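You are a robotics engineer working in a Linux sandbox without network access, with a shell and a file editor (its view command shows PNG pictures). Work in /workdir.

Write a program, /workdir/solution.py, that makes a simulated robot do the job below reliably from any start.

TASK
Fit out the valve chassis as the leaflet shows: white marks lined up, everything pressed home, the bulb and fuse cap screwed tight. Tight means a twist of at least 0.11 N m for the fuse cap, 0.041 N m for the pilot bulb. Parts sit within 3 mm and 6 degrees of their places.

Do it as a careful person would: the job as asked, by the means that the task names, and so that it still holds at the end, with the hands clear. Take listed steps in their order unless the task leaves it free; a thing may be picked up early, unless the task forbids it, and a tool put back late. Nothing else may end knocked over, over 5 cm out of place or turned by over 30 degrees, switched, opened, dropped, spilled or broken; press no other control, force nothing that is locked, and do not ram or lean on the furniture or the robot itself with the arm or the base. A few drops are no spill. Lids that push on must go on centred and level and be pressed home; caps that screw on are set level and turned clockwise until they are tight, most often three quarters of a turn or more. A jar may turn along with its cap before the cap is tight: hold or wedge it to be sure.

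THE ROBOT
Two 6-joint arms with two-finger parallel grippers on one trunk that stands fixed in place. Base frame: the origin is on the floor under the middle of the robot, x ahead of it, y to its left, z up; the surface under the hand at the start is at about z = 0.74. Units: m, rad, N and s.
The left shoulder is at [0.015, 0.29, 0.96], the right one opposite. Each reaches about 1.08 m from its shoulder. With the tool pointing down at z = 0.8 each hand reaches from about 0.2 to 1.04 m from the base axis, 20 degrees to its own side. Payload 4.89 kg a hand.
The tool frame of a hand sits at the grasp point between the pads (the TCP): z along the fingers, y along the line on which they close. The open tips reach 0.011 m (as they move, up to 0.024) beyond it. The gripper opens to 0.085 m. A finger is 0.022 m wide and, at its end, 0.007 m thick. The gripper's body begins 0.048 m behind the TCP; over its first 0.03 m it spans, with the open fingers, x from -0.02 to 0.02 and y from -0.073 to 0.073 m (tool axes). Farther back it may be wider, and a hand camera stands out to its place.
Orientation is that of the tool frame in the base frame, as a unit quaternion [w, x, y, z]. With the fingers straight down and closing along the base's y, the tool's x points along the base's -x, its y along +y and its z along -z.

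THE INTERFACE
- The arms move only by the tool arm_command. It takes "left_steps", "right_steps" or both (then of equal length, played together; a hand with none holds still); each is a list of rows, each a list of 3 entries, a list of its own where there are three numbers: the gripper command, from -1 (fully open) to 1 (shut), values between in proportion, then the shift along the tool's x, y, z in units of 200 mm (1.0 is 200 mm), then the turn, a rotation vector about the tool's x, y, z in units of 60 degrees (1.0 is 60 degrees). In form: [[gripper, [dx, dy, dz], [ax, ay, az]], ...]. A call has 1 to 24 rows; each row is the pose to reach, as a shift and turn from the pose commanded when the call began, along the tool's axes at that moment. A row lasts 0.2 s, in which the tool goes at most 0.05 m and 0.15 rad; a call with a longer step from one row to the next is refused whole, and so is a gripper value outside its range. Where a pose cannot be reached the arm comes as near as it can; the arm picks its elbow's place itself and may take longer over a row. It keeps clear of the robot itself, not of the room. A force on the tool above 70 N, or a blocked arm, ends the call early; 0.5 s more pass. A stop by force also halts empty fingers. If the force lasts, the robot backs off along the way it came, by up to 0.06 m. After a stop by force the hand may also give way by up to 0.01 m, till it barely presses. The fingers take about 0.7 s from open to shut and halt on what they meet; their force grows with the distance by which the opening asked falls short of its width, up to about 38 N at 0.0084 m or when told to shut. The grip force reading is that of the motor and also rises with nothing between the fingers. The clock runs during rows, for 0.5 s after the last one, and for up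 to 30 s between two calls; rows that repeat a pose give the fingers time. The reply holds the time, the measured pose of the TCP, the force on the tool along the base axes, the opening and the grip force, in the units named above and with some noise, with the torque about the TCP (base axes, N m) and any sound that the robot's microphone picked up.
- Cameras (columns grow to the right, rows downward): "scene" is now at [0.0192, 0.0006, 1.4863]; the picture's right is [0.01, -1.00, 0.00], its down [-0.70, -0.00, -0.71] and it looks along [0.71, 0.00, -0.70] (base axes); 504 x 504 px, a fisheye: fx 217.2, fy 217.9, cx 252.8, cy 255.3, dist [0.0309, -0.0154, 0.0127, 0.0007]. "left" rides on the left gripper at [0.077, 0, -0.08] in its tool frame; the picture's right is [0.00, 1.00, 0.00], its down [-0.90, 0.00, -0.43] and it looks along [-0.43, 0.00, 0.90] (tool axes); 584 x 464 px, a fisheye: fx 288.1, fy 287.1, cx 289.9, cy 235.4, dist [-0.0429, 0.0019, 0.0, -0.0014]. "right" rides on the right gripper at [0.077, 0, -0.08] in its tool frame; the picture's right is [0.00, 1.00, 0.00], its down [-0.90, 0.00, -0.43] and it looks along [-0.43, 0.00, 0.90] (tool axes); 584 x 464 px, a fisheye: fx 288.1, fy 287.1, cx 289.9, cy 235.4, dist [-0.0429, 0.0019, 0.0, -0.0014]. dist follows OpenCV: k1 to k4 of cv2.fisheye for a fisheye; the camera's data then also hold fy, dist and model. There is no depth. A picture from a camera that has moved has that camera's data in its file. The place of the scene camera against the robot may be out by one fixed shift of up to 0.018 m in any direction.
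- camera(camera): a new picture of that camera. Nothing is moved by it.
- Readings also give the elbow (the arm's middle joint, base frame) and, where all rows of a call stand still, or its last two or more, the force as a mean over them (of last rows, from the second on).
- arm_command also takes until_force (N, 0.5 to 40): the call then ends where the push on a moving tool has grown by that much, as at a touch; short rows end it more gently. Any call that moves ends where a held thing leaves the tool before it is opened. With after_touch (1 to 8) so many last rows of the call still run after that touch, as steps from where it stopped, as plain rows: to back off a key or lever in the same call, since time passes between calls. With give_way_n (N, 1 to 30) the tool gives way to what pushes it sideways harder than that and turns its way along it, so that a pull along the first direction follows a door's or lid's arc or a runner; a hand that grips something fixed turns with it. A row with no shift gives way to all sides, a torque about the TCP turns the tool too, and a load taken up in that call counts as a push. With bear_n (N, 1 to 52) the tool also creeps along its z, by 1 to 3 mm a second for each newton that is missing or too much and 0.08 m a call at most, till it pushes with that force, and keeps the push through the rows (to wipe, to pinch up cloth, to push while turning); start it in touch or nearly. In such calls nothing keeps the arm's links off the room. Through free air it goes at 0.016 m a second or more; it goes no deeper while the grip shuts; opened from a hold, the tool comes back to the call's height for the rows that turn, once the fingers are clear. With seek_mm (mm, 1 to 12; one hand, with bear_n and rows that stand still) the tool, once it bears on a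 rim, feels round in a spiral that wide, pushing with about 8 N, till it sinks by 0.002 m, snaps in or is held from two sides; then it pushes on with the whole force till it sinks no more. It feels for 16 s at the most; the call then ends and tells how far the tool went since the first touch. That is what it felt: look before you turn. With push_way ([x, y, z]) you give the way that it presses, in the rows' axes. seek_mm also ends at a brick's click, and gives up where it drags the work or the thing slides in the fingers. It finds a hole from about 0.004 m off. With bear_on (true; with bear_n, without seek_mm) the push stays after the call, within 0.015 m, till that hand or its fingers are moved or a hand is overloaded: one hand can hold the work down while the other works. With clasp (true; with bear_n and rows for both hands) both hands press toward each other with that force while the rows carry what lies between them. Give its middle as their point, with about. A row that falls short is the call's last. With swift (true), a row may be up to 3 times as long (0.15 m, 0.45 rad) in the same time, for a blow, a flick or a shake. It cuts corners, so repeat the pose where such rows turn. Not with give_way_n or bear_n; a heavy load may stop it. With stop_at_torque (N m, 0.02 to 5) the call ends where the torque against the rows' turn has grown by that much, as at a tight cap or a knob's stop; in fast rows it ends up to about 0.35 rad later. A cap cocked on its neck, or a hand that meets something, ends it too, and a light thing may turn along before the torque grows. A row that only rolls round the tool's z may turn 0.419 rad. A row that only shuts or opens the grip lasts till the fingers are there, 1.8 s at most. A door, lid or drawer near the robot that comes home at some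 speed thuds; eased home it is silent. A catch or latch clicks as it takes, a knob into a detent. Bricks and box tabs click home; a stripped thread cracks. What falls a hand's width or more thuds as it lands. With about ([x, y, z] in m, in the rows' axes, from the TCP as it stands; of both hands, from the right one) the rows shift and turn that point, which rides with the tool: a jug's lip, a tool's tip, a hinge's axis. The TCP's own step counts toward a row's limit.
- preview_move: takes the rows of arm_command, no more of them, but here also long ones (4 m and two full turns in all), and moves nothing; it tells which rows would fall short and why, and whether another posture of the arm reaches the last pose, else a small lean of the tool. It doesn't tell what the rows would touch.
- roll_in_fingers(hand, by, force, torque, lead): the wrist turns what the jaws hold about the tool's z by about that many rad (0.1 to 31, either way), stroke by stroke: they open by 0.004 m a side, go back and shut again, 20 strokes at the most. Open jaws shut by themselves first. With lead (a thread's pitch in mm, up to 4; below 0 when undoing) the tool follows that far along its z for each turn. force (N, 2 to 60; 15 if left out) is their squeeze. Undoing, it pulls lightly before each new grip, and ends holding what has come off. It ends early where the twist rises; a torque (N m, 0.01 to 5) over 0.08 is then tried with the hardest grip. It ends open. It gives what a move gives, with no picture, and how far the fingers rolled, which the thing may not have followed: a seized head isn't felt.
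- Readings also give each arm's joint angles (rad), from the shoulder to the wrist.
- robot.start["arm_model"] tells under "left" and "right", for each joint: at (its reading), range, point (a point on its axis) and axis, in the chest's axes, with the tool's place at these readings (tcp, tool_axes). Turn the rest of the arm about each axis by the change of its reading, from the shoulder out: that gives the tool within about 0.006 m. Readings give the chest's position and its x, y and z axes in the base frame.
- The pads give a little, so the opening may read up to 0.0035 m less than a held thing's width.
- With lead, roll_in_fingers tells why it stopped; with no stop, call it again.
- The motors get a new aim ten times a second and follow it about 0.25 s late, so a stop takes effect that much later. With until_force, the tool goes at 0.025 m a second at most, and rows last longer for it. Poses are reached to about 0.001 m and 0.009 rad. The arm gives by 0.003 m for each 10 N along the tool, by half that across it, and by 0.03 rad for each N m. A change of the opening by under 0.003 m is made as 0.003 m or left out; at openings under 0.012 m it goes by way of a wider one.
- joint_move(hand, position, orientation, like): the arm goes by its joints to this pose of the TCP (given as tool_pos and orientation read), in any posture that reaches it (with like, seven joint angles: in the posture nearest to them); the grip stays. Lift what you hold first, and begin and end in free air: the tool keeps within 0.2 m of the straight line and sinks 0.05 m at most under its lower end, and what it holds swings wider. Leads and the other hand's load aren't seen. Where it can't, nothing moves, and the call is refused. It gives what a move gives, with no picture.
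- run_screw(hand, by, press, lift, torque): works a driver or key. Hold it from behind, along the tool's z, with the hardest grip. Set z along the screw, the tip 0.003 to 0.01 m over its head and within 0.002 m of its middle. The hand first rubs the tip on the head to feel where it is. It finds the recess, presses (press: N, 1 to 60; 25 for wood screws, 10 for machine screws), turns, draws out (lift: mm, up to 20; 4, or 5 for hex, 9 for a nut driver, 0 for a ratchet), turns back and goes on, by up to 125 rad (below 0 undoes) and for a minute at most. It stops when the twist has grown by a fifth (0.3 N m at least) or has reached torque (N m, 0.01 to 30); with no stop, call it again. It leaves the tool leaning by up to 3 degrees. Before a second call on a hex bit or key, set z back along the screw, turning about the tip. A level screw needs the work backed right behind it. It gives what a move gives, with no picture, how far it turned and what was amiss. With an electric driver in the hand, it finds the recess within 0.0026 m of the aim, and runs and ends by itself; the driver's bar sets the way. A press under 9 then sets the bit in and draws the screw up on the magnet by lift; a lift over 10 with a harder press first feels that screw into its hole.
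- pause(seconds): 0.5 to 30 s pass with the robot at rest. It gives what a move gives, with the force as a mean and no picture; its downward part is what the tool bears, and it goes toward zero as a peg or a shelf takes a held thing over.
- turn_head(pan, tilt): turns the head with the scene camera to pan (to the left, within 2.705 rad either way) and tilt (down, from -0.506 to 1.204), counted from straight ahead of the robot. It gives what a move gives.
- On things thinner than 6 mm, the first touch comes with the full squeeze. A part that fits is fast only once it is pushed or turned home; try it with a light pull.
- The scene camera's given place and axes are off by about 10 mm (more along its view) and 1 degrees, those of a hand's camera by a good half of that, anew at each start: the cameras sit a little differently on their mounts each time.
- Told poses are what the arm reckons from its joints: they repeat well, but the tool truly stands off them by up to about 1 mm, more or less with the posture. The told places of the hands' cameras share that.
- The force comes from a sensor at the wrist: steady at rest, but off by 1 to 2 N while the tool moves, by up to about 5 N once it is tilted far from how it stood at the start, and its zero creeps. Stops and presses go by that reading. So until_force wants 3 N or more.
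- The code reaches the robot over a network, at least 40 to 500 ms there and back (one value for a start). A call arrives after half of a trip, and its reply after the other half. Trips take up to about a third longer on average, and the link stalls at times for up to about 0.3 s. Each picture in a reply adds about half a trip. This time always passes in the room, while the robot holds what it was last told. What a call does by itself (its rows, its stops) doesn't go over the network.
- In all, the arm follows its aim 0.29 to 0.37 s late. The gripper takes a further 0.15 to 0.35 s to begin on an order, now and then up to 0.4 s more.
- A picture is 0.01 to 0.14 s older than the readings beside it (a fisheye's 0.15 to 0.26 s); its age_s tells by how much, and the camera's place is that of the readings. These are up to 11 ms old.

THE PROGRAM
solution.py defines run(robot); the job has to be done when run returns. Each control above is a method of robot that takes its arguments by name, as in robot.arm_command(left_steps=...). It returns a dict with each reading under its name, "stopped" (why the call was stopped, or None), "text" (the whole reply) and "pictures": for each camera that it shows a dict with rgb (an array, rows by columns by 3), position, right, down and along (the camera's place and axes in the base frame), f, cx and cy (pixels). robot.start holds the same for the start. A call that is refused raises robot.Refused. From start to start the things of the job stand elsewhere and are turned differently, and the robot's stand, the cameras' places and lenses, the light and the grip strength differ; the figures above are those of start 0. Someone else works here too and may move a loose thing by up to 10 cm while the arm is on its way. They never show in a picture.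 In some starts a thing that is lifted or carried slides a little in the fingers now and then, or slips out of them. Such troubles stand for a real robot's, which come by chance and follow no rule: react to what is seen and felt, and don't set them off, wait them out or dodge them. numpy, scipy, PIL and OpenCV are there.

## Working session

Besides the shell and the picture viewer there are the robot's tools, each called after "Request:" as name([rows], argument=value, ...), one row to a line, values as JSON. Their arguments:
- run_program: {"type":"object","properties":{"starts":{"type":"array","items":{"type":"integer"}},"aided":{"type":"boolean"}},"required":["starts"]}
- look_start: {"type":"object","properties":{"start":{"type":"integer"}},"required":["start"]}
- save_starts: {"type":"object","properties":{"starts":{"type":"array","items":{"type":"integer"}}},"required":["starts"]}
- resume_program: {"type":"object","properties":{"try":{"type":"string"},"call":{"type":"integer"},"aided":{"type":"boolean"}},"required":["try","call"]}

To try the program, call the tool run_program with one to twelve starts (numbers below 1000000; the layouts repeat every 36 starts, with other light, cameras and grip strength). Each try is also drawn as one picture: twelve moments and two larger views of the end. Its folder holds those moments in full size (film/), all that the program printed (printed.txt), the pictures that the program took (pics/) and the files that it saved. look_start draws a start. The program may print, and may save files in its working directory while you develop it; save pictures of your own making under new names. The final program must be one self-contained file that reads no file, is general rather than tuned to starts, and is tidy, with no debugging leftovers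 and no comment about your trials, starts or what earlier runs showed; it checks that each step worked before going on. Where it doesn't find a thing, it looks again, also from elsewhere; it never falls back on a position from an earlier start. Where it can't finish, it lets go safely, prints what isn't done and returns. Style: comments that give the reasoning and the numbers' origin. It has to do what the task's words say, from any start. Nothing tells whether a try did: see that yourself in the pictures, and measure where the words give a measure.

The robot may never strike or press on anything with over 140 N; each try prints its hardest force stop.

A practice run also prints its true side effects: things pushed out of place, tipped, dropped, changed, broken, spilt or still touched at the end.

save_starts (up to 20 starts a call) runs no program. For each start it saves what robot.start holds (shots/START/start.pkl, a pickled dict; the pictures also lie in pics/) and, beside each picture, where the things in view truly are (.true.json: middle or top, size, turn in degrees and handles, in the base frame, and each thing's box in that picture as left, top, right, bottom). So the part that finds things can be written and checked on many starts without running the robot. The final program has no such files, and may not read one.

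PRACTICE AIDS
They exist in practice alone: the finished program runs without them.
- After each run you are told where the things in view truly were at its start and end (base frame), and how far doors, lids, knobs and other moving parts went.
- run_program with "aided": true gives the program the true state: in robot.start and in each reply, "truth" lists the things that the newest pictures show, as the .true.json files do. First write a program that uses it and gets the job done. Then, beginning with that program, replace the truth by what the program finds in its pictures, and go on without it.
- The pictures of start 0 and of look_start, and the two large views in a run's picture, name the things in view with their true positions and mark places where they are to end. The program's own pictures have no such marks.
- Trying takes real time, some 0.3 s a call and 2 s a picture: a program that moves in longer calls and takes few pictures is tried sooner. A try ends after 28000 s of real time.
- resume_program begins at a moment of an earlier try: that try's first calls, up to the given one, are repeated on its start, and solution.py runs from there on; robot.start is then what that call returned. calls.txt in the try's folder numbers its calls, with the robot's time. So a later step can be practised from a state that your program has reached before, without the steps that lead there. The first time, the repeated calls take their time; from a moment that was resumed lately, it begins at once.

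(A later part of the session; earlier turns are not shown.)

```bash
cd /workdir && wc -l src/* && ls dev && ls runs | tail -30 && ps aux | grep -v grep | grep -E "load|python" | head
```

```text
   287 src/10_geometry.py
    88 src/20_robot_model.py
   122 src/30_things.py
   124 src/40_views.py
   165 src/45_colours.py
   301 src/50_finding.py
    95 src/55_in_hand.py
   267 src/60_moving.py
    89 src/70_grasps.py
   199 src/75_surveying.py
   409 src/80_handling.py
   177 src/90_fitting.py
    92 src/95_job.py
  2415 total
__pycache__
allpics.py
ba0.py
cal.py
colfit.py
core.py
exp.py
harness.py
kin0.py
old1.py
old2.py
old3.py
plan.py
setcol.py
sub.py
vgrip.py
vlog.py
vmark.py
vpart.py
vpick.py
vside.py
vslide.py
vspot.py
vsurvey.py
015_start5
015_start6
015_start7
015_start8
015_start9
016_start2
016_start3
016_start4
017_start0
017_start2
018_start0
018_start2
019_start0
020_start2
021_start0
021_start2
021_start7
021_start8
022_start1
022_start10
022_start11
022_start12
022_start13
022_start14
022_start15
022_start16
022_start17
022_start18
022_start19
022_start3
```

```bash
cd /workdir && cat src/10_geometry.py src/20_robot_model.py src/30_things.py
```

```text
import itertools
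from collections import Counter
from functools import cached_property, lru_cache
from typing import NamedTuple

import cv2
import numpy as np
from scipy import ndimage
from scipy.spatial.transform import Rotation
from scipy.stats import qmc

MM = 0.001
DEG = np.pi / 180
X, Y, Z = np.eye(3)
CORNERS = np.array(list(itertools.product((-1, 1), repeat=3)))
ROLLS = np.arange(0, 360, 15) * DEG
RANDOM = np.random.default_rng(0)


# ---------------------------------------------------------------- geometry
# Poses are 4 x 4 matrices. These helpers also take whole stacks of them.

def norm(v):
    return np.linalg.norm(v, axis=-1)


def unit(v):
    v = np.asarray(v, float)
    return v / np.maximum(norm(v), 1e-12)[..., None]


def turn(vector):
    """Rotation matrix of a rotation vector."""
    vector = np.array(vector, float)
    return Rotation.from_rotvec(vector.reshape(-1, 3)).as_matrix().reshape(vector.shape[:-1] + (3, 3))


def turn_of(T):
    """Rotation vector of a pose or a rotation matrix."""
    R = T[..., :3, :3]
    return Rotation.from_matrix(R.reshape(-1, 3, 3)).as_rotvec().reshape(R.shape[:-1])


def pose(p=(0, 0, 0), R=np.eye(3)):
    p = np.asarray(p, float)
    T = np.zeros(np.broadcast_shapes(p.shape[:-1], R.shape[:-2]) + (4, 4))
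    T[..., :3, :3], T[..., :3, 3], T[..., 3, 3] = R, p, 1
    return T


def spin(axis, angle):
    return pose(R=turn(np.multiply.outer(angle, axis)))


def nudge(x):
    """Pose from six numbers: a shift and a rotation vector."""
    return pose(x[..., :3], turn(x[..., 3:6]))


def inv(T):
    return np.linalg.inv(T)


def place(T, points):
    """Points (n, 3) carried by the pose or poses T."""
    return points @ np.swapaxes(T[..., :3, :3], -1, -2) + T[..., None, :3, 3]


def axes(z, x):
    """Rotation with this z axis and its x axis as near to x as can be."""
    z = unit(z)
    x = unit(x - z * np.sum(z * x, -1, keepdims=True))
    z = np.broadcast_to(z, x.shape)
    return np.stack([x, np.cross(z, x), z], -1)


def level(heading):
    return np.stack([np.cos(heading), np.sin(heading), np.zeros_like(heading)], -1)


def grid(*values):
    """All combinations of the values, one flat array for each."""
    return [g.ravel() for g in np.meshgrid(*values, indexing="ij")]


def angle_between(a, b):
    return np.arccos(np.clip(np.sum(unit(a) * unit(b), -1), -1, 1))


def between(a, b, shares):
    """Poses on the straight way from a to b."""
    step = inv(a) @ b
    return a @ pose(np.outer(shares, step[:3, 3]), turn(np.outer(shares, turn_of(step))))


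def backed(tools, distance):
    return tools @ pose(-Z * distance)


# ---------------------------------------------------------------- shapes
# One description of each thing serves to find it, to measure it and to keep clear of it.

class Solid(NamedTuple):
    """A box, or (with radii at its lower and upper end) a cone frustum about its z."""
    colour: str
    T: np.ndarray
    half: np.ndarray
    radii: tuple = None
    rims: tuple = (True, True)  # whether the edges round each end show; a box may lack its upright ones

    def radius(self, z):
        return np.mean(self.radii) + (self.radii[1] - self.radii[0]) * z / (2 * self.half[2])

    def gap(self, points):
        """Signed distance of the points from the surface."""
        p = (points - self.T[:3, 3]) @ self.T[:3, :3]
        if self.radii:
            h = self.half[2]
            d = np.stack([np.hypot(p[..., 0], p[..., 1]) - self.radius(np.clip(p[..., 2], -h, h)),
                          np.abs(p[..., 2]) - h], -1)
        else:
            d = np.abs(p) - self.half
        return norm(np.maximum(d, 0)) + np.minimum(d.max(-1), 0)

    def hit(self, eye, rays, grow):
        """Distance along each ray to the solid, grown by that much; infinite where it misses."""
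        o, d = (eye - self.T[:3, 3]) @ self.T[:3, :3], rays @ self.T[:3, :3]
        d = np.where(np.abs(d) < 1e-9, 1e-9, d)
        half = np.maximum(self.half + grow, 0)
        ends = np.stack([(-half - o) / d, (half - o) / d])
        near, far = ends.min(0).max(1), ends.max(0).min(1)
        if self.radii:
            a, b = np.sum(d[:, :2] ** 2, 1), d[:, :2] @ o[:2]
            root = b * b - a * (o[:2] @ o[:2] - max(min(self.radii) + grow, 0) ** 2)
            chord = np.sqrt(np.maximum(root, 0))
            near, far = np.maximum(near, (-b - chord) / a), np.minimum(far, (-b + chord) / a)
        return np.where((near < far) & (near > 0), near, np.inf)

    def faces(self):
        """Areas of the side and the two ends, or of the box's six faces."""
        x, y, z = self.half
        if self.radii:
            r0, r1 = self.radii
            return np.pi * np.array([(r0 + r1) * np.hypot(2 * z, r1 - r0), r0 * r0, r1 * r1])
        return 4 * np.repeat([y * z, x * z, x * y], 2)

    def on_face(self, face, u, v):
        """Points and normals on a face, for u and v between 0 and 1."""
        if not self.radii:
            normal = np.eye(3)[face // 2] * (1 if face % 2 else -1) + np.zeros((len(u), 1))
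            p = np.insert(np.stack([2 * u - 1, 2 * v - 1], 1), face // 2, 0, 1)
            p = (p + normal) * self.half
        elif face == 0:
            z, out = (2 * v - 1) * self.half[2], level(2 * np.pi * u)
            p = out * self.radius(z)[:, None] + np.outer(z, Z)
            normal = unit(out * 2 * self.half[2] + Z * (self.radii[0] - self.radii[1]))
        else:
            normal = Z * (1 if face == 2 else -1) + np.zeros((len(u), 1))
            p = level(2 * np.pi * u) * np.sqrt(v)[:, None] * self.radii[face - 1] + normal * self.half[2]
        return place(self.T, p), normal @ self.T[:3, :3].T

    def outline(self, eye, step):
        """Points and tangents along the edges and, seen from eye, along the limbs."""
        def spaced(length, least):
            n = max(least, int(length / step))
            return (np.arange(n) + 0.5) / n

        lines, found = [], []
        if self.radii:
            o, h = (eye - self.T[:3, 3]) @ self.T[:3, :3], self.half[2]
            for r, z, shows in zip(self.radii, (-h, h), self.rims):
                if shows:
                    out = level(2 * np.pi * spaced(2 * np.pi * r, 12))
                    found.append((out * r + Z * z, np.cross(Z, out)))
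            cosine = self.radius(o[2]) / np.hypot(o[0], o[1])
            if abs(cosine) < 1 and h > 0.5 * MM:
                for side in (-1, 1):
                    out = level(np.arctan2(o[1], o[0]) + side * np.arccos(cosine))
                    lines.append((out * self.radii[0] - Z * h, out * self.radii[1] + Z * h))
        else:
            lines = [(a * self.half, b * self.half) for a, b in itertools.combinations(CORNERS, 2)
                     if np.sum(a != b) == 1 and norm((a - b) * self.half) > 2.5 * MM
                     and (all(self.rims) or a[2] == b[2])]
        for a, b in lines:
            along = spaced(norm(b - a), 2)[:, None]
            found.append((a + along * (b - a), unit(b - a) + 0 * along))
        if not found:
            return np.zeros((0, 3)), np.zeros((0, 3))
        points, tangents = map(np.vstack, zip(*found))
        return place(self.T, points), tangents @ self.T[:3, :3].T


def box(colour, xs, ys, zs, T=np.eye(4)):
    """A box between these limits, in mm."""
    limits = np.array([xs, ys, zs]) * MM
    return Solid(colour, T @ pose(limits.mean(1)), np.ptp(limits, axis=1) / 2)


def rod(colour, zs, radius, at=(0, 0), top_radius=None, rims=(True, True)):
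    """An upright cylinder or frustum, in mm."""
    radii = (radius * MM, (top_radius or radius) * MM)
    half = np.array([max(radii), max(radii), (zs[1] - zs[0]) * MM / 2])
    return Solid(colour, pose(np.array([*at, np.mean(zs)]) * MM), half, radii, rims)


def lathe(colour, *profile):
    """Frustums through the (z, radius) points of a smooth profile, in mm."""
    last = len(profile) - 2
    return [rod(colour, (a[0], b[0]), a[1], top_radius=b[1], rims=(i == 0, i == last))
            for i, (a, b) in enumerate(zip(profile, profile[1:]))]


def bar(a, b, half_x, half_y):
    """A box from point a to point b, in mm, with its x near the frame's."""
    a, b = np.array(a, float), np.array(b, float)
    return box("robot", (-half_x, half_x), (-half_y, half_y), (0, norm(b - a)), pose(a * MM, axes(b - a, X)))


class Shape:
    def __init__(self, *solids):
        self.solids = solids
        self.centres = np.array([s.T[:3, 3] for s in solids])
        self.sizes = np.array([norm(s.half) for s in solids])
        corners = np.array([place(s.T, s.half * CORNERS) for s in solids])
        self.lows, self.highs = corners.min(1), corners.max(1)

    def gap(self, points, within):
        """Distance of each point from the shape, or `within` if that is less."""
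        gaps = np.full(points.shape[:-1], float(within))
        near = np.all((points > self.lows.min(0) - within) & (points < self.highs.max(0) + within), -1)
        if near.any():
            p = points[near]
            close = np.all((self.highs > p.min(0) - within) & (self.lows < p.max(0) + within), 1)
            gaps[near] = np.min([gaps[near]] + [s.gap(p) for s in itertools.compress(self.solids, close)], 0)
        return gaps

    @cached_property
    def hull(self):
        """Points on the edges and faces: enough of them to test for contact."""
        edges = np.vstack([s.outline(Y, 6 * MM)[0] for s in self.solids])
        return np.vstack([edges[self.gap(edges, MM) > -0.2 * MM], self.skin[0][:int(self.skin[3] / (15 * MM) ** 2)]])

    def hits(self, eye, rays, grow=0.0):
        """For each solid: the rays that pass near it and their distances to it."""
        for solid, centre, size in zip(self.solids, self.centres, self.sizes + abs(grow)):
            d = centre - eye
            cone = np.sqrt(d @ d - size * size) if d @ d > size * size else -np.inf
            near = np.flatnonzero(rays @ d.astype(rays.dtype) > cone)
            if len(near):
                yield solid, near, solid.hit(eye, rays[near], grow)

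    @cached_property
    def skin(self):
        """Evenly spread points of the outer surface: places, normals, colours, and their whole area.

        They come from a Halton sequence, so that the first few hundred are evenly spread too."""
        faces = [(s, f) for s in self.solids for f in range(len(s.faces()))]
        bounds = np.cumsum(np.concatenate([[0]] + [s.faces() for s in self.solids]))
        u, v = qmc.Halton(2, scramble=False).random(3000).T
        v = v * bounds[-1]
        points, normals, colours = np.zeros((len(u), 3)), np.zeros((len(u), 3)), np.zeros(len(u), int)
        for (solid, face), low, high in zip(faces, bounds, bounds[1:]):
            on = (v >= low) & (v < high)
            points[on], normals[on] = solid.on_face(face, u[on], (v[on] - low) / (high - low))
            colours[on] = COLOUR[solid.colour]
        outer = self.gap(points + normals * 0.05 * MM, MM) > 0
        return (points[outer].astype(np.float32), normals[outer].astype(np.float32), colours[outer],
                bounds[-1] * outer.mean())


class Thing:
    """A shape at a pose in the room."""

    def __init__(self, name, shape, T):
        self.name, self.shape, self.T = name, shape, T
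        self.marked = False  # whether its white mark or its hole has been seen, so that it's known which way it points

    @property
    def middle(self):
        return place(self.T, (self.shape.lows.min(0) + self.shape.highs.max(0))[None] / 2)[0]

    def gap(self, points, within):
        return self.shape.gap((points - self.T[:3, 3]) @ self.T[:3, :3], within)

    def hits(self, eye, rays, grow=0.0):
        R = self.T[:3, :3]
        return self.shape.hits((eye - self.T[:3, 3]) @ R, rays @ R.astype(rays.dtype), grow)


# ---------------------------------------------------------------- the robot's body
# Link lengths and joint ranges are those of robot.start["arm_model"]; the ranges are narrowed
# so that the elbow and the wrist stay clear of their stretched (singular) postures.

SIDE = {"left": 1, "right": -1}
OTHER = {"left": "right", "right": "left"}
UPPER_ARM, FOREARM, WRIST_OFFSET, WRIST, HAND = 0.425, 0.392, 0.134, 0.100, 0.242
JOINT_LOW = np.array([-1.5, -1.0, 0.30, -0.3, 0.25, -2.93])
JOINT_HIGH = np.array([1.5, 1.75, 2.65, 4.6, 2.75, 2.93])
FULL_OPENING = 0.085


def shoulder(hand):
    return np.array([0.06, 0.42 * SIDE[hand], 0.96])


def forward(hand, q):
    """Tool pose at the joint angles q, and the ends of the arm's links as (a, b, radius)."""
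    s = SIDE[hand]
    swing, lift, elbow, pitch, yaw, roll = np.moveaxis(q, -1, 0)[..., None]
    out = level(-s * swing[..., 0])
    inward = -s * np.cross(Z, out)
    slope = lift + elbow - pitch
    ahead, down = out * np.cos(slope) - Z * np.sin(slope), -Z * np.cos(slope) - out * np.sin(slope)
    knee = shoulder(hand) + UPPER_ARM * (np.sin(lift) * out + np.cos(lift) * Z)
    cuff = knee + FOREARM * (np.sin(lift + elbow) * out + np.cos(lift + elbow) * Z)
    bend = cuff + WRIST_OFFSET * inward
    wrist = bend + WRIST * ahead
    z = down * np.sin(yaw) + inward * np.cos(yaw)
    x = -ahead * np.cos(roll) + s * np.cross(z, ahead) * np.sin(roll)
    links = [(shoulder(hand) + 0.138 * inward, knee + 0.138 * inward, 0.06),
             (knee - 0.02 * inward, knee + 0.16 * inward, 0.065), (knee, cuff, 0.048),
             (cuff - 0.02 * inward, bend, 0.048), (bend - 0.02 * ahead, wrist, 0.048),
             (wrist - 0.02 * z, wrist + 0.085 * z, 0.046)]
    return pose(wrist + HAND * z, axes(z, x)), links


def inverse(hand, T):
    """Joint angles, elbow up, for the tool poses T; NaN where the arm can't take them."""
    s, z = SIDE[hand], T[..., :3, 2]
    wrist = T[..., :3, 3] - HAND * z - shoulder(hand)
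    with np.errstate(invalid="ignore", divide="ignore"):
        heading = np.arctan2(wrist[..., 1], wrist[..., 0]) + s * np.arcsin(WRIST_OFFSET / norm(wrist[..., :2]))
        out = level(heading)
        yaw = np.arccos(np.clip(np.sum(z * -s * np.cross(Z, out), -1), -1, 1))
        slope = np.arctan2(-np.sum(z * out, -1), -z[..., 2])
        ahead = out * np.cos(slope)[..., None] - Z * np.sin(slope)[..., None]
        r, h = np.sum((wrist - WRIST * ahead) * out, -1), (wrist - WRIST * ahead)[..., 2]
        elbow = np.arccos((r * r + h * h - UPPER_ARM ** 2 - FOREARM ** 2) / (2 * UPPER_ARM * FOREARM))
        lift = np.arctan2(r, h) - np.arctan2(FOREARM * np.sin(elbow), UPPER_ARM + FOREARM * np.cos(elbow))
        x = T[..., :3, 0]
        roll = s * np.arctan2(np.sum(np.cross(ahead, x) * z, -1), -np.sum(ahead * x, -1))
        return np.stack([-s * heading, lift, elbow, lift + elbow - slope, yaw, roll], -1)


def room_in_joints(q):
    """How far the joint nearest to a limit is from it; negative beyond it or out of reach."""
    return np.nan_to_num(np.minimum(q - JOINT_LOW, JOINT_HIGH - q).min(-1), nan=-1.0)


def tip_reach(opening):
    """How far the finger tips stand beyond the TCP: they swing on 57.5 mm links (11 to 24 mm)."""
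    return np.sqrt(0.0575 ** 2 - (0.037 - (FULL_OPENING - opening) / 2) ** 2) - 0.033


@lru_cache(maxsize=None)
def hand_shape(opening_mm):
    """The gripper in its tool frame, from the task's figures and from side views of it."""
    y, tip = opening_mm / 2, tip_reach(opening_mm * MM) / MM
    swing = np.arcsin((y - 5.5) / 57.5)
    crank = np.array([30.6 + 31.5 * np.cos(0.57 - swing), -83.5 + 31.5 * np.sin(0.57 - swing)])
    solids = [box("robot", (-19, 19), (-38, 38), (-100, -75)), box("robot", (-19, 19), (-18, 18), (-75, -56)),
              rod("robot", (-160, -96), 39), box("robot", (-52, -26), (-16, 16), (-116, -80)),
              bar((35, 0, -117), (72, 0, -100), 6, 8), bar((89, 0, -107), (77, 0, -80), 15, 15)]
    for s in (-1, 1):
        solids += [box("robot", (-11, 11), (s * y, s * (y + 7.5)), (tip - 38, tip)),
                   bar((0, s * (y + 6), tip - 20), (0, s * (y + 9), tip - 46), 11, 4.5),
                   bar((0, s * (y + 2), tip - 42), (0, s * (y + 31), tip - 53), 13.5, 6),
                   bar((0, s * 13, -78), (0, s * (y + 7), tip - 42), 19.5, 6),
                   bar((0, s * (y + 25), tip - 49), (0, s * crank[0], crank[1] - 4), 13.5, 6.5),
                   bar((0, s * 30, -84), (0, s * crank[0], crank[1]), 13.5, 7)]
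    return Shape(*solids)


def gripper(opening):
    return hand_shape(int(round(np.clip(opening, 0, FULL_OPENING) / MM)))


# ---------------------------------------------------------------- the things of the job
# Sizes in mm, measured in close pictures. A part's frame has its origin at the end that goes
# in first, z along the part and -y toward its white mark.

BENCH_TOP = 0.74
DECK, SOCKET_TOP = 40, 54.5


def plug(colour, radius, top):
    return [rod("pins", (2, 14), 9.3, rims=(False, False)), rod(colour, (0, 14), 3.9, rims=(True, False)),
            rod(colour, (14, top), radius)]


def rounded(colour, half, radius, zs):
    """A square prism with rounded upright edges."""
    flat = half - radius
    return [box(colour, (-x, x), (-y, y), zs)._replace(rims=(False, False)) for x, y in ((half, flat), (flat, half))] + [
        rod(colour, zs, radius, at, rims=(False, False)) for at in itertools.product((-flat, flat), repeat=2)]


SHAPES = {
    "rectifier": Shape(*plug("red", 16, 30), *lathe("glass", (30, 14), (47, 16.8), (64, 19.5), (72, 18), (84, 13)),
                       *lathe("mirror", (84, 13), (96, 12), (103, 5))),
    "capacitor": Shape(*plug("black", 15.5, 26), rod("blue", (26, 83), 16), rod("mirror", (83, 84), 14)),
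    "output valve": Shape(*plug("black", 16, 30), rod("glass", (30, 86), 14.5),
                          *lathe("mirror", (86, 14.5), (92.5, 10.5), (95, 3))),
    "small valve": Shape(*plug("yellow", 14.5, 30), rod("glass", (30, 67), 13),
                         *lathe("mirror", (67, 13), (73.5, 9.5), (76, 3))),
    "coil": Shape(*plug("black", 14, 20), *rounded("copper", 16, 4, (20, 76)),
                  *[box("label", (-x, x), (-y, y), (40, 58)) for x, y in ((12, 16.1), (16.1, 12))]),
    "can": Shape(rod("dark", (0, 0.3), 18), rod("silver", (0.3, 80.7), 19), rod("mirror", (80.7, 81), 18),
                 rod("dark", (81, 81.1), 5.5, rims=(False, True))),
    "bulb": Shape(rod("brass", (0, 8), 4), *lathe("opal", (8, 6), (24, 6), (27, 4.5))),
    "fuse": Shape(rod("steel", (0, 32), 3)),
    "hood": Shape(rod("maroon", (0, 0.3), 8.5), rod("lacquer", (0.3, 3), 10.5), rod("lacquer", (3, 34), 10)),
    "fuse cap": Shape(rod("black", (0, 21), 10)),
    "small knob": Shape(rod("dark", (0, 0.2), 3.2), rod("brown", (0.2, 17.8), 12.5), rod("brass", (17.8, 18), 7.3)),
    "tuning knob": Shape(rod("dark", (0, 0.2), 3.2), rod("ivory", (0.2, 17.8), 16.7), rod("brass", (17.8, 18), 9.8)),
}

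# Places on the chassis: x to the right and y to the back of one who reads its labels.
PLAIN_SOCKETS = [(-62, 66), (0, 66), (62, 66), (124, 66), (-62, 0), (62, 0)]
SKIRTED_SOCKETS = [(-124, 0), (0, 0), (124, 0)]
FUSE_HOLDER, LAMP_HOLDER, SHAFTS = (-128, -66), (-68, -66), [(0, -66), (62, -66), (124, -66)]


def chassis_solids():
    yield box("side", (-166, 166), (-98, 98), (0, DECK - 0.5))
    yield box("deck", (-166, 166), (-98, 98), (DECK - 0.5, DECK))
    for x, y in PLAIN_SOCKETS + SKIRTED_SOCKETS:
        if (x, y) in SKIRTED_SOCKETS:
            yield rod("deck", (DECK, SOCKET_TOP - 2), 17, (x, y))
        yield rod("socket", (SOCKET_TOP - 2 if (x, y) in SKIRTED_SOCKETS else DECK, SOCKET_TOP), 17, (x, y))
        yield rod("black", (SOCKET_TOP, SOCKET_TOP + 0.1), 4.3, (x, y), rims=(False, True))
        yield box("paper", (x - 1.75, x + 1.75), (y - 16.9, y - 9.9), (SOCKET_TOP, SOCKET_TOP + 0.3))
    yield box("black", (-156, -92), (50, 75), (DECK, 94.5))
    yield box("yellow", (-143, -104), (37, 88), (48, 86))
    yield rod("black", (DECK, 61), 7, FUSE_HOLDER)
    yield rod("black", (DECK, 43), 11, LAMP_HOLDER)
    yield rod("steel", (43, 55.5), 8.2, LAMP_HOLDER)
    for at in SHAFTS:
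        yield rod("brass", (DECK, 42), 7, at)
        yield rod("steel", (42, 55.5), 2.7, at)


SHAPES["chassis"] = Shape(*chassis_solids())
SHAPES["rack"] = Shape(box("wood", (-93, 93), (-93, 93), (0, 20)),
                       *[rod("hole", (20, 20.1), 10.5, at, rims=(False, True))
                         for at in itertools.product((-62, 0, 62), repeat=2)])
SHAPES["board"] = Shape(box("wood", (-93, 93), (-93, 93), (0, 16)))
FUSE_WELL = np.array([-66, 61.5, 4]) * MM  # the floor of the board's well for the fuse
# An A3 sheet that leans back by 19 degrees on a like sheet; x points away from the reader. It is
# found by its face. After that its pixels are ignored, and it is given a wide berth.
SHAPES["leaflet"] = Shape(box("paper", (0, 1), (-210, 210), (0, 297), spin(Y, 19 * DEG)))
LEAFLET_STAND = Shape(*[box("room", (-8, 8), (-220, 220), (0, 307), pose(X * x * MM, turn(Y * lean * DEG)))
                        for x, lean in ((0, 19), (194, -19))], box("room", (10, 190), (-220, 220), (0, 20)))


def length_of(name):
    return max(s.T[2, 3] + s.half[2] for s in SHAPES[name].solids)


class Kind(NamedTuple):
    """How a part is held and where it ends, in mm; heights are those of its foot over the bench."""
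    depths: tuple  # how far down from its top the finger tips go, to put it in
    hold: float  # the length over which the pads should hold it
    rim: float  # height at which it meets its seat if it is off the middle
    inside: float  # below this height it has found its way in
    home: float
    over: float = 0  # height of the part that it goes over
    pins: float = 0  # length of its pins; parts with pins are keyed and marked
    hole: tuple = ()  # where only a hole tells its ends apart: a radius within it, and two round it
    snaps: bool = True
    torque: float = 0  # N m at which a screwed part is tight


# A plug's spigot goes 3.5 mm into the socket before its key decides; it is in once it is 5 mm down.
PLUG = dict(rim=SOCKET_TOP, inside=SOCKET_TOP - 5, home=41, pins=14)
KNOB = Kind((11, 8, 6.5), 9, rim=56, inside=51, home=44, hole=(1.5, 4.5, 6))
KINDS = {
    "rectifier": Kind((48, 44), 12, **PLUG),
    "capacitor": Kind((24, 17), 18, **PLUG),
    "output valve": Kind((30, 23), 18, **PLUG),
    "small valve": Kind((27, 21), 16, **PLUG),
    "coil": Kind((22, 15), 18, **PLUG),
    "can": Kind((22, 15), 18, rim=SOCKET_TOP, inside=48, home=DECK, over=117, hole=(4, 10, 15)),
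    "bulb": Kind((14, 11, 8), 8, rim=55.5, inside=53.3, home=47.3, snaps=False, torque=0.041),
    "fuse": Kind((9, 7), 8, rim=61, inside=46, home=DECK, snaps=False),
    "hood": Kind((18, 12, 9), 12, rim=55.5, inside=51, home=44.7, over=74.5, hole=(4, 8, 10)),
    "fuse cap": Kind((12, 9, 7), 9, rim=61, inside=58.8, home=53.5, over=72, hole=(4, 7.5, 9), snaps=False, torque=0.11),
    "small knob": KNOB,
    "tuning knob": KNOB,
}

# The leaflet's steps, in its order.
JOB = [("rectifier", (-62, 66)), ("capacitor", (0, 66)), ("output valve", (62, 66)), ("output valve", (124, 66)),
       *[("small valve", at) for at in SKIRTED_SOCKETS], ("coil", (-62, 0)), ("coil", (62, 0)),
       *[("can", at) for at in SKIRTED_SOCKETS], ("bulb", LAMP_HOLDER), ("fuse", FUSE_HOLDER),
       ("hood", LAMP_HOLDER), ("fuse cap", FUSE_HOLDER),
       ("small knob", SHAFTS[0]), ("small knob", SHAFTS[1]), ("tuning knob", SHAFTS[2])]
```

```bash
cd /workdir && cat src/60_moving.py src/70_grasps.py
```

```text
# ---------------------------------------------------------------- moving

class Trouble(Exception):
    """A step didn't work; the text says what was seen or felt."""


class Arm:
    """An arm at each of a stack of tool poses, as points and balls, to test its gaps."""

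    def __init__(self, name, tools, opening, load=None, fine=True):
        self.tools, self.shapes = tools, [(gripper(opening), np.eye(4))] + ([load] if load else [])
        points = np.vstack([place(T, shape.hull if fine else shape.skin[0][:250]) for shape, T in self.shapes])
        self.points = place(tools, points)
        # Only the finger tips are known to a millimetre; farther back the hand gets up to 3 mm more.
        self.padding = np.clip((-points[:, 2] - 10 * MM) / 10, 0, 3 * MM)
        q = inverse(name, tools)
        self.reached = room_in_joints(q) > -0.05
        links = forward(name, np.nan_to_num(q, nan=1.0))[1]
        self.balls = np.concatenate([np.linspace(a, b, n, axis=1) for (a, b, _), n in zip(links, BALLS)], 1)
        self.radii = np.repeat([radius for _, _, radius in links], BALLS)

    def gaps(self, things, within=0.02):
        """The gap to each thing (first axis) at each pose."""
        gaps = np.full((len(things) + 1, len(self.tools)), within)
        for points, radii in ((self.points, self.padding), (self.balls, self.radii)):
            low, high = points.min((0, 1)), points.max((0, 1))
            for row, thing in zip(gaps, things):
                size = norm(thing.shape.highs.max(0) - thing.shape.lows.min(0)) / 2
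                if norm(np.clip(thing.middle, low, high) - thing.middle) < size + within + radii.max():
                    row[:] = np.minimum(row, (thing.gap(points, within + radii.max()) - radii).min(1))
        return np.where(self.reached, gaps, -1.0)

    def gap_to(self, other, within=0.02):
        """The gap to the other arm at each pair of poses."""
        gap = (norm(self.balls[:, :, None] - other.balls[:, None]) - self.radii[:, None] - other.radii).min((1, 2))
        for a, b in ((self, other), (other, self)):
            for shape, T in a.shapes:
                frame = inv(a.tools @ T)
                gap = np.minimum(gap, shape.gap(place(frame, b.points), within).min(1))
                gap = np.minimum(gap, (shape.gap(place(frame, b.balls), 0.1) - b.radii).min(1))
        return gap


BALLS = (6, 3, 8, 3, 3, 4)  # along each link
ROW_SHIFT, ROW_TURN = 0.046, 0.138  # a row may go 0.05 m and 0.15 rad
GUARD = 6  # N: well over the 2 N by which the force reading wanders in a move
TRAVEL_GAP = 0.018


def first_good(order, test, most=300, batch=12):
    """The first index of that order that passes the test, which takes them by batches."""
    for start in range(0, min(len(order), most), batch):
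        good = test(order[start:start + batch])
        if good.any():
            return order[start + good.argmax()]
    return None


def ranked(costs):
    return np.argsort(costs)[:np.isfinite(costs).sum()]


class Hand:
    def __init__(self, name, start):
        self.name, self.offset = name, np.zeros(3)  # offset: from this arm's reckoning to the common frame
        self.read(start)
        self.aim, self.asked = self.tool, FULL_OPENING
        told = start["pictures"][name]
        self.mount = inv(self.tool) @ pose(told["position"], axes(told["along"], np.array(told["right"])))
        self.part, self.grip = None, None  # what it holds, and that thing's pose in the tool's frame
        self.way_out = None  # while it is in among things: the pose in free air that it came from
        self.rest = pose([0.48, 0.5 * SIDE[name], 1.02], axes(-Z, -X))

    def read(self, reply):
        w, *xyz = reply[self.name + "_orientation"]
        self.tool = pose(reply[self.name + "_tool_pos"] + self.offset, Rotation.from_quat([*xyz, w]).as_matrix())
        self.opening = reply[self.name + "_width"]
        self.force, self.torque = (np.array(reply[f"{self.name}_wrist_{k}"]) for k in ("force", "torque"))

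    def at(self, tools, fine=False):
        """This arm as it is now, but at these tool poses."""
        if self.part:
            return Arm(self.name, tools, self.opening, (self.part.shape, self.grip), fine)
        return Arm(self.name, tools, max(self.opening, self.asked), None, fine)

    def body(self):
        """The hand and the arm as things that may hide others."""
        links = forward(self.name, np.nan_to_num(inverse(self.name, self.tool), nan=1.0))[1]
        return [Thing("hand", gripper(self.opening), self.tool)] + [
            Thing("link", Shape(rod("robot", (-15, norm(b - a) / MM + 15), radius / MM)),
                  pose(a, axes(b - a, np.array([0.3, 0.5, 0.8])))) for a, b, radius in links]

    def strain(self, tools):
        """What it costs to go to these poses: a little for the way, more near the joints' limits."""
        q = inverse(self.name, tools)
        room = room_in_joints(q)
        way = np.abs(q - np.nan_to_num(inverse(self.name, self.aim))) @ [1, 1, 1, 1, 1, 0.5]
        return np.where(room > 0, 0.04 * way + np.maximum(1 - room / 0.2, 0) ** 2 / 2, np.inf)


class Mover:
    """Moves both arms among the things that it knows of."""

    def __init__(self, robot):
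        self.robot, self.reply = robot, robot.start
        self.halt = None  # why the last move was stopped
        self.snapped = False  # whether a snap has been heard since this was last cleared
        self.hands = [Hand(name, robot.start) for name in SIDE]
        self.things = [ENDLESS_BENCH]
        self.doubtful = []  # places where things may no longer be as they were seen

    def other(self, hand):
        return self.hands[hand is self.hands[0]]

    def note(self, reply):
        self.reply, self.snapped = reply, self.snapped or "snap" in reply["text"]
        for hand in self.hands:
            hand.read(reply)

    def play(self, paths, hold=0, **options):
        """Take each hand through its poses, one a row, and hold the last. False if the call was stopped."""
        paths = {hand: np.concatenate([path] + [path[-1:]] * hold) for hand, path in paths.items()}
        while len(next(iter(paths.values()))):
            rows = {hand: inv(hand.aim) @ path[:24] for hand, path in paths.items()}
            # A rotation vector jumps at half a turn, so a call ends before that.
            count = min(int(np.cumprod(norm(turn_of(r)) < 2.6).sum()) for r in rows.values())
            steps = {hand.name + "_steps": [[1 - 2 * hand.asked / FULL_OPENING, (T[:3, 3] / 0.2).round(6).tolist(),
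                                             (turn_of(T) / (60 * DEG)).round(6).tolist()] for T in r[:count]]
                     for hand, r in rows.items()}
            self.note(self.robot.arm_command(**steps, **options))
            # Rows count from the commanded pose. Where the robot has changed that by itself, or has
            # had time to settle on it, the measured pose stands for it.
            self.halt = self.reply["stopped"] or ("out of reach" in self.reply["text"] and "a pose was out of reach")
            settled = hold >= 2 and all(len(path) == count for path in paths.values())
            for hand, path in paths.items():
                hand.aim = hand.tool if self.halt or "bear_n" in options or settled else path[count - 1]
            self.notice_losses()
            if self.halt:
                return False
            paths = {hand: path[count:] for hand, path in paths.items()}
        return True

    def notice_losses(self):
        """Jaws that are told to shut do so once the part has left them; it takes them a moment."""
        for hand in self.hands:
            if hand.part and self.halt and "force" not in self.halt:
                self.note(self.robot.pause(seconds=1.5))
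            if hand.part and hand.opening < 1.5 * MM:
                name, hand.part = hand.part.name, None
                self.doubtful.append(place(hand.tool, hand.grip[None, :3, 3])[0])
                raise Trouble(f"the {name} left the {hand.name} hand")

    def glide(self, hand, goal, step=ROW_SHIFT, turn_step=ROW_TURN, **options):
        """Go straight to a pose."""
        way = inv(hand.aim) @ goal
        count = int(max(norm(way[:3, 3]) / step, norm(turn_of(way)) / turn_step)) + 1
        return self.play({hand: between(hand.aim, goal, np.arange(1, count + 1) / count)}, **options)

    def stay(self, hand, rows=2, **options):
        return self.play({hand: hand.aim[None]}, hold=rows, **options)

    def set_jaws(self, hand, opening):
        hand.asked = float(np.clip(opening, 0, FULL_OPENING))
        self.stay(hand, 0)

    def leg(self, a, b, least):
        """Tool poses of both arms between two postures (2 x 6 joint angles), at most a row apart."""
        shares = np.linspace(0, 1, 41)
        for _ in range(2):
            tools = [forward(h.name, q0 + np.outer(shares, q1 - q0))[0] for h, q0, q1 in zip(self.hands, a, b)]
            ways = np.array([inv(T[:-1]) @ T[1:] for T in tools])
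            rows = np.maximum(norm(ways[..., :3, 3]) / ROW_SHIFT, norm(turn_of(ways)) / ROW_TURN).max(0)
            done = np.concatenate([[0], np.cumsum(rows + 1e-9)])
            shares = np.interp(np.linspace(0, done[-1], int(done[-1] * least) + 2), done, shares)
        return tools

    def clearance(self, tools):
        left, right = (hand.at(T) for hand, T in zip(self.hands, tools))
        return np.min([*left.gaps(self.things), *right.gaps(self.things), left.gap_to(right)], 0)

    def route(self, start, end):
        """Postures from start to end with a clear way from each to the next, or None."""
        def tools_at(q):
            return [forward(hand.name, angles[None])[0] for hand, angles in zip(self.hands, q)]

        def clear(a, b):
            gaps = self.clearance(self.leg(a, b, 1.5))
            # An end that lies nearer to something may keep that gap for the first few rows.
            ramp = 3 * MM * np.maximum(np.arange(len(gaps)) - 2, 0) - 1.5 * MM
            wanted = [ramp + (max(gap, 3 * MM) if q is start or q is end else 1.0)
                      for q, gap in ((a, gaps[0]), (b, gaps[-1]))]
            return np.all((gaps >= np.minimum(np.minimum(wanted[0], wanted[1][::-1]), TRAVEL_GAP))[int(a is start):])

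        def changed(q, change):
            new = np.array([inverse(h.name, change(h, T[0])) for h, T in zip(self.hands, tools_at(q))])
            return np.where(room_in_joints(new)[:, None] > 0, new, q)

        def stops():
            """First the obvious ones: one arm after the other, higher up, drawn back, at rest. Then any near a way."""
            rest = np.array([inverse(hand.name, hand.rest) for hand in self.hands])
            yield from np.array([[start[0], end[1]], [end[0], start[1]]])
            for shift in np.array([[0, 0, 0.07], [-0.03, 0.06, 0.1], [-0.1, 0.1, 0.15]]):
                for q in ((start + end) / 2, start, end):
                    yield changed(q, lambda hand, T: pose(shift * [1, SIDE[hand.name], 1]) @ T)
                    yield changed(q, lambda hand, T: backed(T, shift[2]))
            yield rest
            for tree in ways * 150:
                base = tree[RANDOM.integers(len(tree))][-1]
                q = base + RANDOM.random((2, 1)) ** 3 * (rest - base) + RANDOM.normal(0, 0.1, (2, 6))
                yield np.clip(q, JOINT_LOW, JOINT_HIGH)

        if clear(start, end):
            return [start, end]
        # Two trees of clear ways grow from the ends until a stop joins them.
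        ways = ([[start]], [[end]])
        for stop in stops():
            if self.clearance(tools_at(stop))[0] < TRAVEL_GAP:
                continue
            for tree in ways:
                near = tree[:1] + sorted(tree[1:], key=lambda way: norm((way[-1] - stop).ravel()))[:2]
                tree += itertools.islice((way + [stop] for way in near if clear(way[-1], stop)), 1)
            out, back = (tree[-1] for tree in ways)
            if out[-1] is back[-1]:
                return out + back[-2::-1]
        return None

    def travel(self, goals, hold=2):
        """Through free air to these tool poses; a hand without a goal goes to its resting place."""
        goals = [goals.get(hand, hand.rest) for hand in self.hands]
        start = np.array([inverse(hand.name, hand.aim) for hand in self.hands])
        end = np.array([inverse(hand.name, T) for hand, T in zip(self.hands, goals)])
        postures = self.route(start, end) if np.isfinite([start, end]).all() else None
        if postures is None:
            raise Trouble("no clear way for the arms")
        # Each leg begins with the end of the one before: a row of rest, so that no corner is cut.
        paths = np.concatenate([self.leg(a, b, 1) for a, b in zip(postures, postures[1:])], 1)[:, 1:]
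        if not self.play(dict(zip(self.hands, paths)), hold):
            raise Trouble("stopped on the way: " + self.halt)

    def look(self, hand):
        picture = self.robot.camera(camera=hand.name)["pictures"][hand.name]
        return self.view_of(hand, picture)

    def view_of(self, hand, picture):
        other = self.other(hand)
        return View(picture, hand.name, hand.tool, hand.mount, hand.body()[:1] + other.body(), other.tool)

    def vantage(self, hand, point, distance, side=Z, shun=(), things=None):
        """A tool pose whose camera sees the point, from near that side and not from the shunned places."""
        slant, heading, roll, farther = grid(np.arange(5, 60, 15) * DEG, *[np.arange(12) * 30 * DEG] * 2, [1, 1.3, 1.7])
        away = level(heading) * np.sin(slant)[:, None] + np.outer(np.cos(slant), Z)
        eyes = point + away * distance * farther[:, None]
        # The fingers fill the picture's lower part, so the point is put 15 degrees above its middle.
        tools = pose(eyes, axes(-away, level(roll))) @ spin(X, -15 * DEG) @ inv(hand.mount)
        costs = hand.strain(tools) + angle_between(away, side) + 2 * np.log(farther)
        for eye in shun:
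            costs += 4 * np.maximum(0.6 - angle_between(away, eye - point), 0)
        things = self.things if things is None else things

        def good(batch):
            return (hand.at(tools[batch]).gaps(self.things).min(0) > 0.015) & [
                unhidden(eye, point[None], things, [])[0] for eye in eyes[batch]]

        best = first_good(ranked(costs), good)
        return (np.inf, None) if best is None else (costs[best], tools[best])


# ---------------------------------------------------------------- grasps
# A grasp is the tool's pose in the part's frame. The jaws always close across the part's axis.

PAD_HALF_WIDTH, PAD_LENGTH = 0.011, 0.0375


@lru_cache(maxsize=None)
def profile(name):
    """Places along the part, a millimetre apart, and its half width at each."""
    stations = np.arange(0.5 * MM, length_of(name), MM)
    radii = np.zeros(len(stations))
    for solid in SHAPES[name].solids:
        z = stations - solid.T[2, 3]
        radii = np.maximum(radii, (np.abs(z) <= solid.half[2]) * (solid.radius(z) if solid.radii else solid.half[0]))
    return stations, radii


def pinch(name, grasps, tips=None):
    """For each grasp: the width between the pads, and the length of the line along which they hold.

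    tips: how far the finger tips stand beyond the grasps' origins, if not as at the part's usual width."""
    stations, radii = profile(name)
    p = place(inv(grasps), np.outer(stations, Z))
    depth = (tip_reach(2 * np.median(radii)) if tips is None else tips) - p[..., 2]
    inside = np.minimum(PAD_HALF_WIDTH - np.abs(p[..., 0]), np.minimum(depth, PAD_LENGTH - depth))
    radius = np.sqrt(np.maximum(radii ** 2 - np.minimum(inside, 0) ** 2, 0)).max(-1)
    # The pads give by over a millimetre, so they also hold what is that much thinner. Pins are no handle.
    holding = (inside > MM) & (radii > radius[..., None] - 1.3 * MM) & (stations > KINDS[name].pins * MM)
    return 2 * radius, holding.sum(-1) * MM


def askew(name, grasps):
    """How much wider the square coil is between jaws that stand askew to its faces, which are 24 mm wide."""
    return (name == "coil") * 0.024 * (np.abs(grasps[..., :2, 1]).sum(-1) - 1)


def shakiness(name, grasps):
    """What a grasp costs for holding the part over less than the wanted length."""
    held = pinch(name, grasps)[1] / (KINDS[name].hold * MM)
    return np.where(held > 0.35, 2.5 * np.maximum(1 - held, 0) ** 2, np.inf)


def lean_of(grasps):
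    return angle_between(grasps[..., :3, 2], -Z)


class Grasps:
    """The usable grasps of one kind of part, all from its +x side; turning them about its axis gives the rest."""

    def __init__(self, name):
        kind, length = KINDS[name], length_of(name)
        # The pads may overhang a short part's end, to leave the more of it to the other hand.
        stations = np.arange(-5 * MM, length + 6 * MM, 2 * MM) if length < 0.04 else np.arange(2 * MM, length, 5 * MM)
        bites = np.unique(np.round(np.array([2, 4.5, 7, 10, 14, 19]).clip(0, profile(name)[1].max() / MM + 8))) * MM
        lean, station, bite, flip = grid(np.arange(30, 151, 15) * DEG, stations, bites, [1, -1])
        # Along the axis, and nearly so, the depth alone matters: from the top, and from the foot.
        depths = np.array(kind.depths) * MM
        tops = grid(np.array([0, 10, 20, 30, 40]) * DEG, length - depths + 3 * MM, [3 * MM], [1, -1])
        feet = grid(np.array([180, 165]) * DEG, depths + kind.pins * MM - 3 * MM, [3 * MM], [1, -1])
        lean, station, bite, flip = np.concatenate([tops, feet, [lean, station, bite, flip]], 1)
        z = -np.outer(np.sin(lean), X) - np.outer(np.cos(lean), Z)
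        at_tips = pose(np.outer(station, Z) + z * bite[:, None], axes(z, np.cross(np.outer(flip, Y), z)))
        width = pinch(name, at_tips, 0.0)[0]
        tools = at_tips @ pose(np.outer(-tip_reach(width), Z))
        # Where the hand is: the stretch of the axis that it keeps the other hand from, and whether the part fits in.
        palm, (low, high) = np.zeros(len(tools)), np.zeros((2, len(tools)))
        for w in np.unique(np.round(width / (2 * MM))):
            rows = np.round(width / (2 * MM)) == w
            points = place(tools[rows], gripper(2 * w * MM + 4 * MM).hull)
            palm[rows] = SHAPES[name].gap(points, 0.01).min(1)
            near = norm(points[..., :2]) < w * MM + 0.016
            low[rows], high[rows] = np.where(near, points[..., 2], 1).min(1), np.where(near, points[..., 2], -1).max(1)
        # Off its middle, a part's weight twists it in the jaws; a shallow bite lets it squirt out.
        cost = (shakiness(name, tools) + 5 * np.abs(station - length / 2) * np.sin(lean)
                + 0.6 * np.maximum(1 - bite / (9 * MM), 0) * (np.sin(lean) > 0.7))
        keep = np.isfinite(cost) & (palm > 0)
        self.tools, self.width, self.cost, self.low, self.high = (a[keep] for a in (tools, width, cost, low, high))
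        self.final = (np.arange(len(tools)) < len(tops[0]))[keep]
        self.rolls = np.arange(0, 360, 90 if name == "coil" else 15) * DEG

    def all_round(self, rows=True, rolls=None):
        """These rows at every roll: the grasps, and the row of each."""
        row, roll = grid(np.flatnonzero(np.broadcast_to(rows, len(self.tools))), self.rolls if rolls is None else rolls)
        return spin(Z, roll) @ self.tools[row], row


grasps_of = lru_cache(maxsize=None)(Grasps)
```

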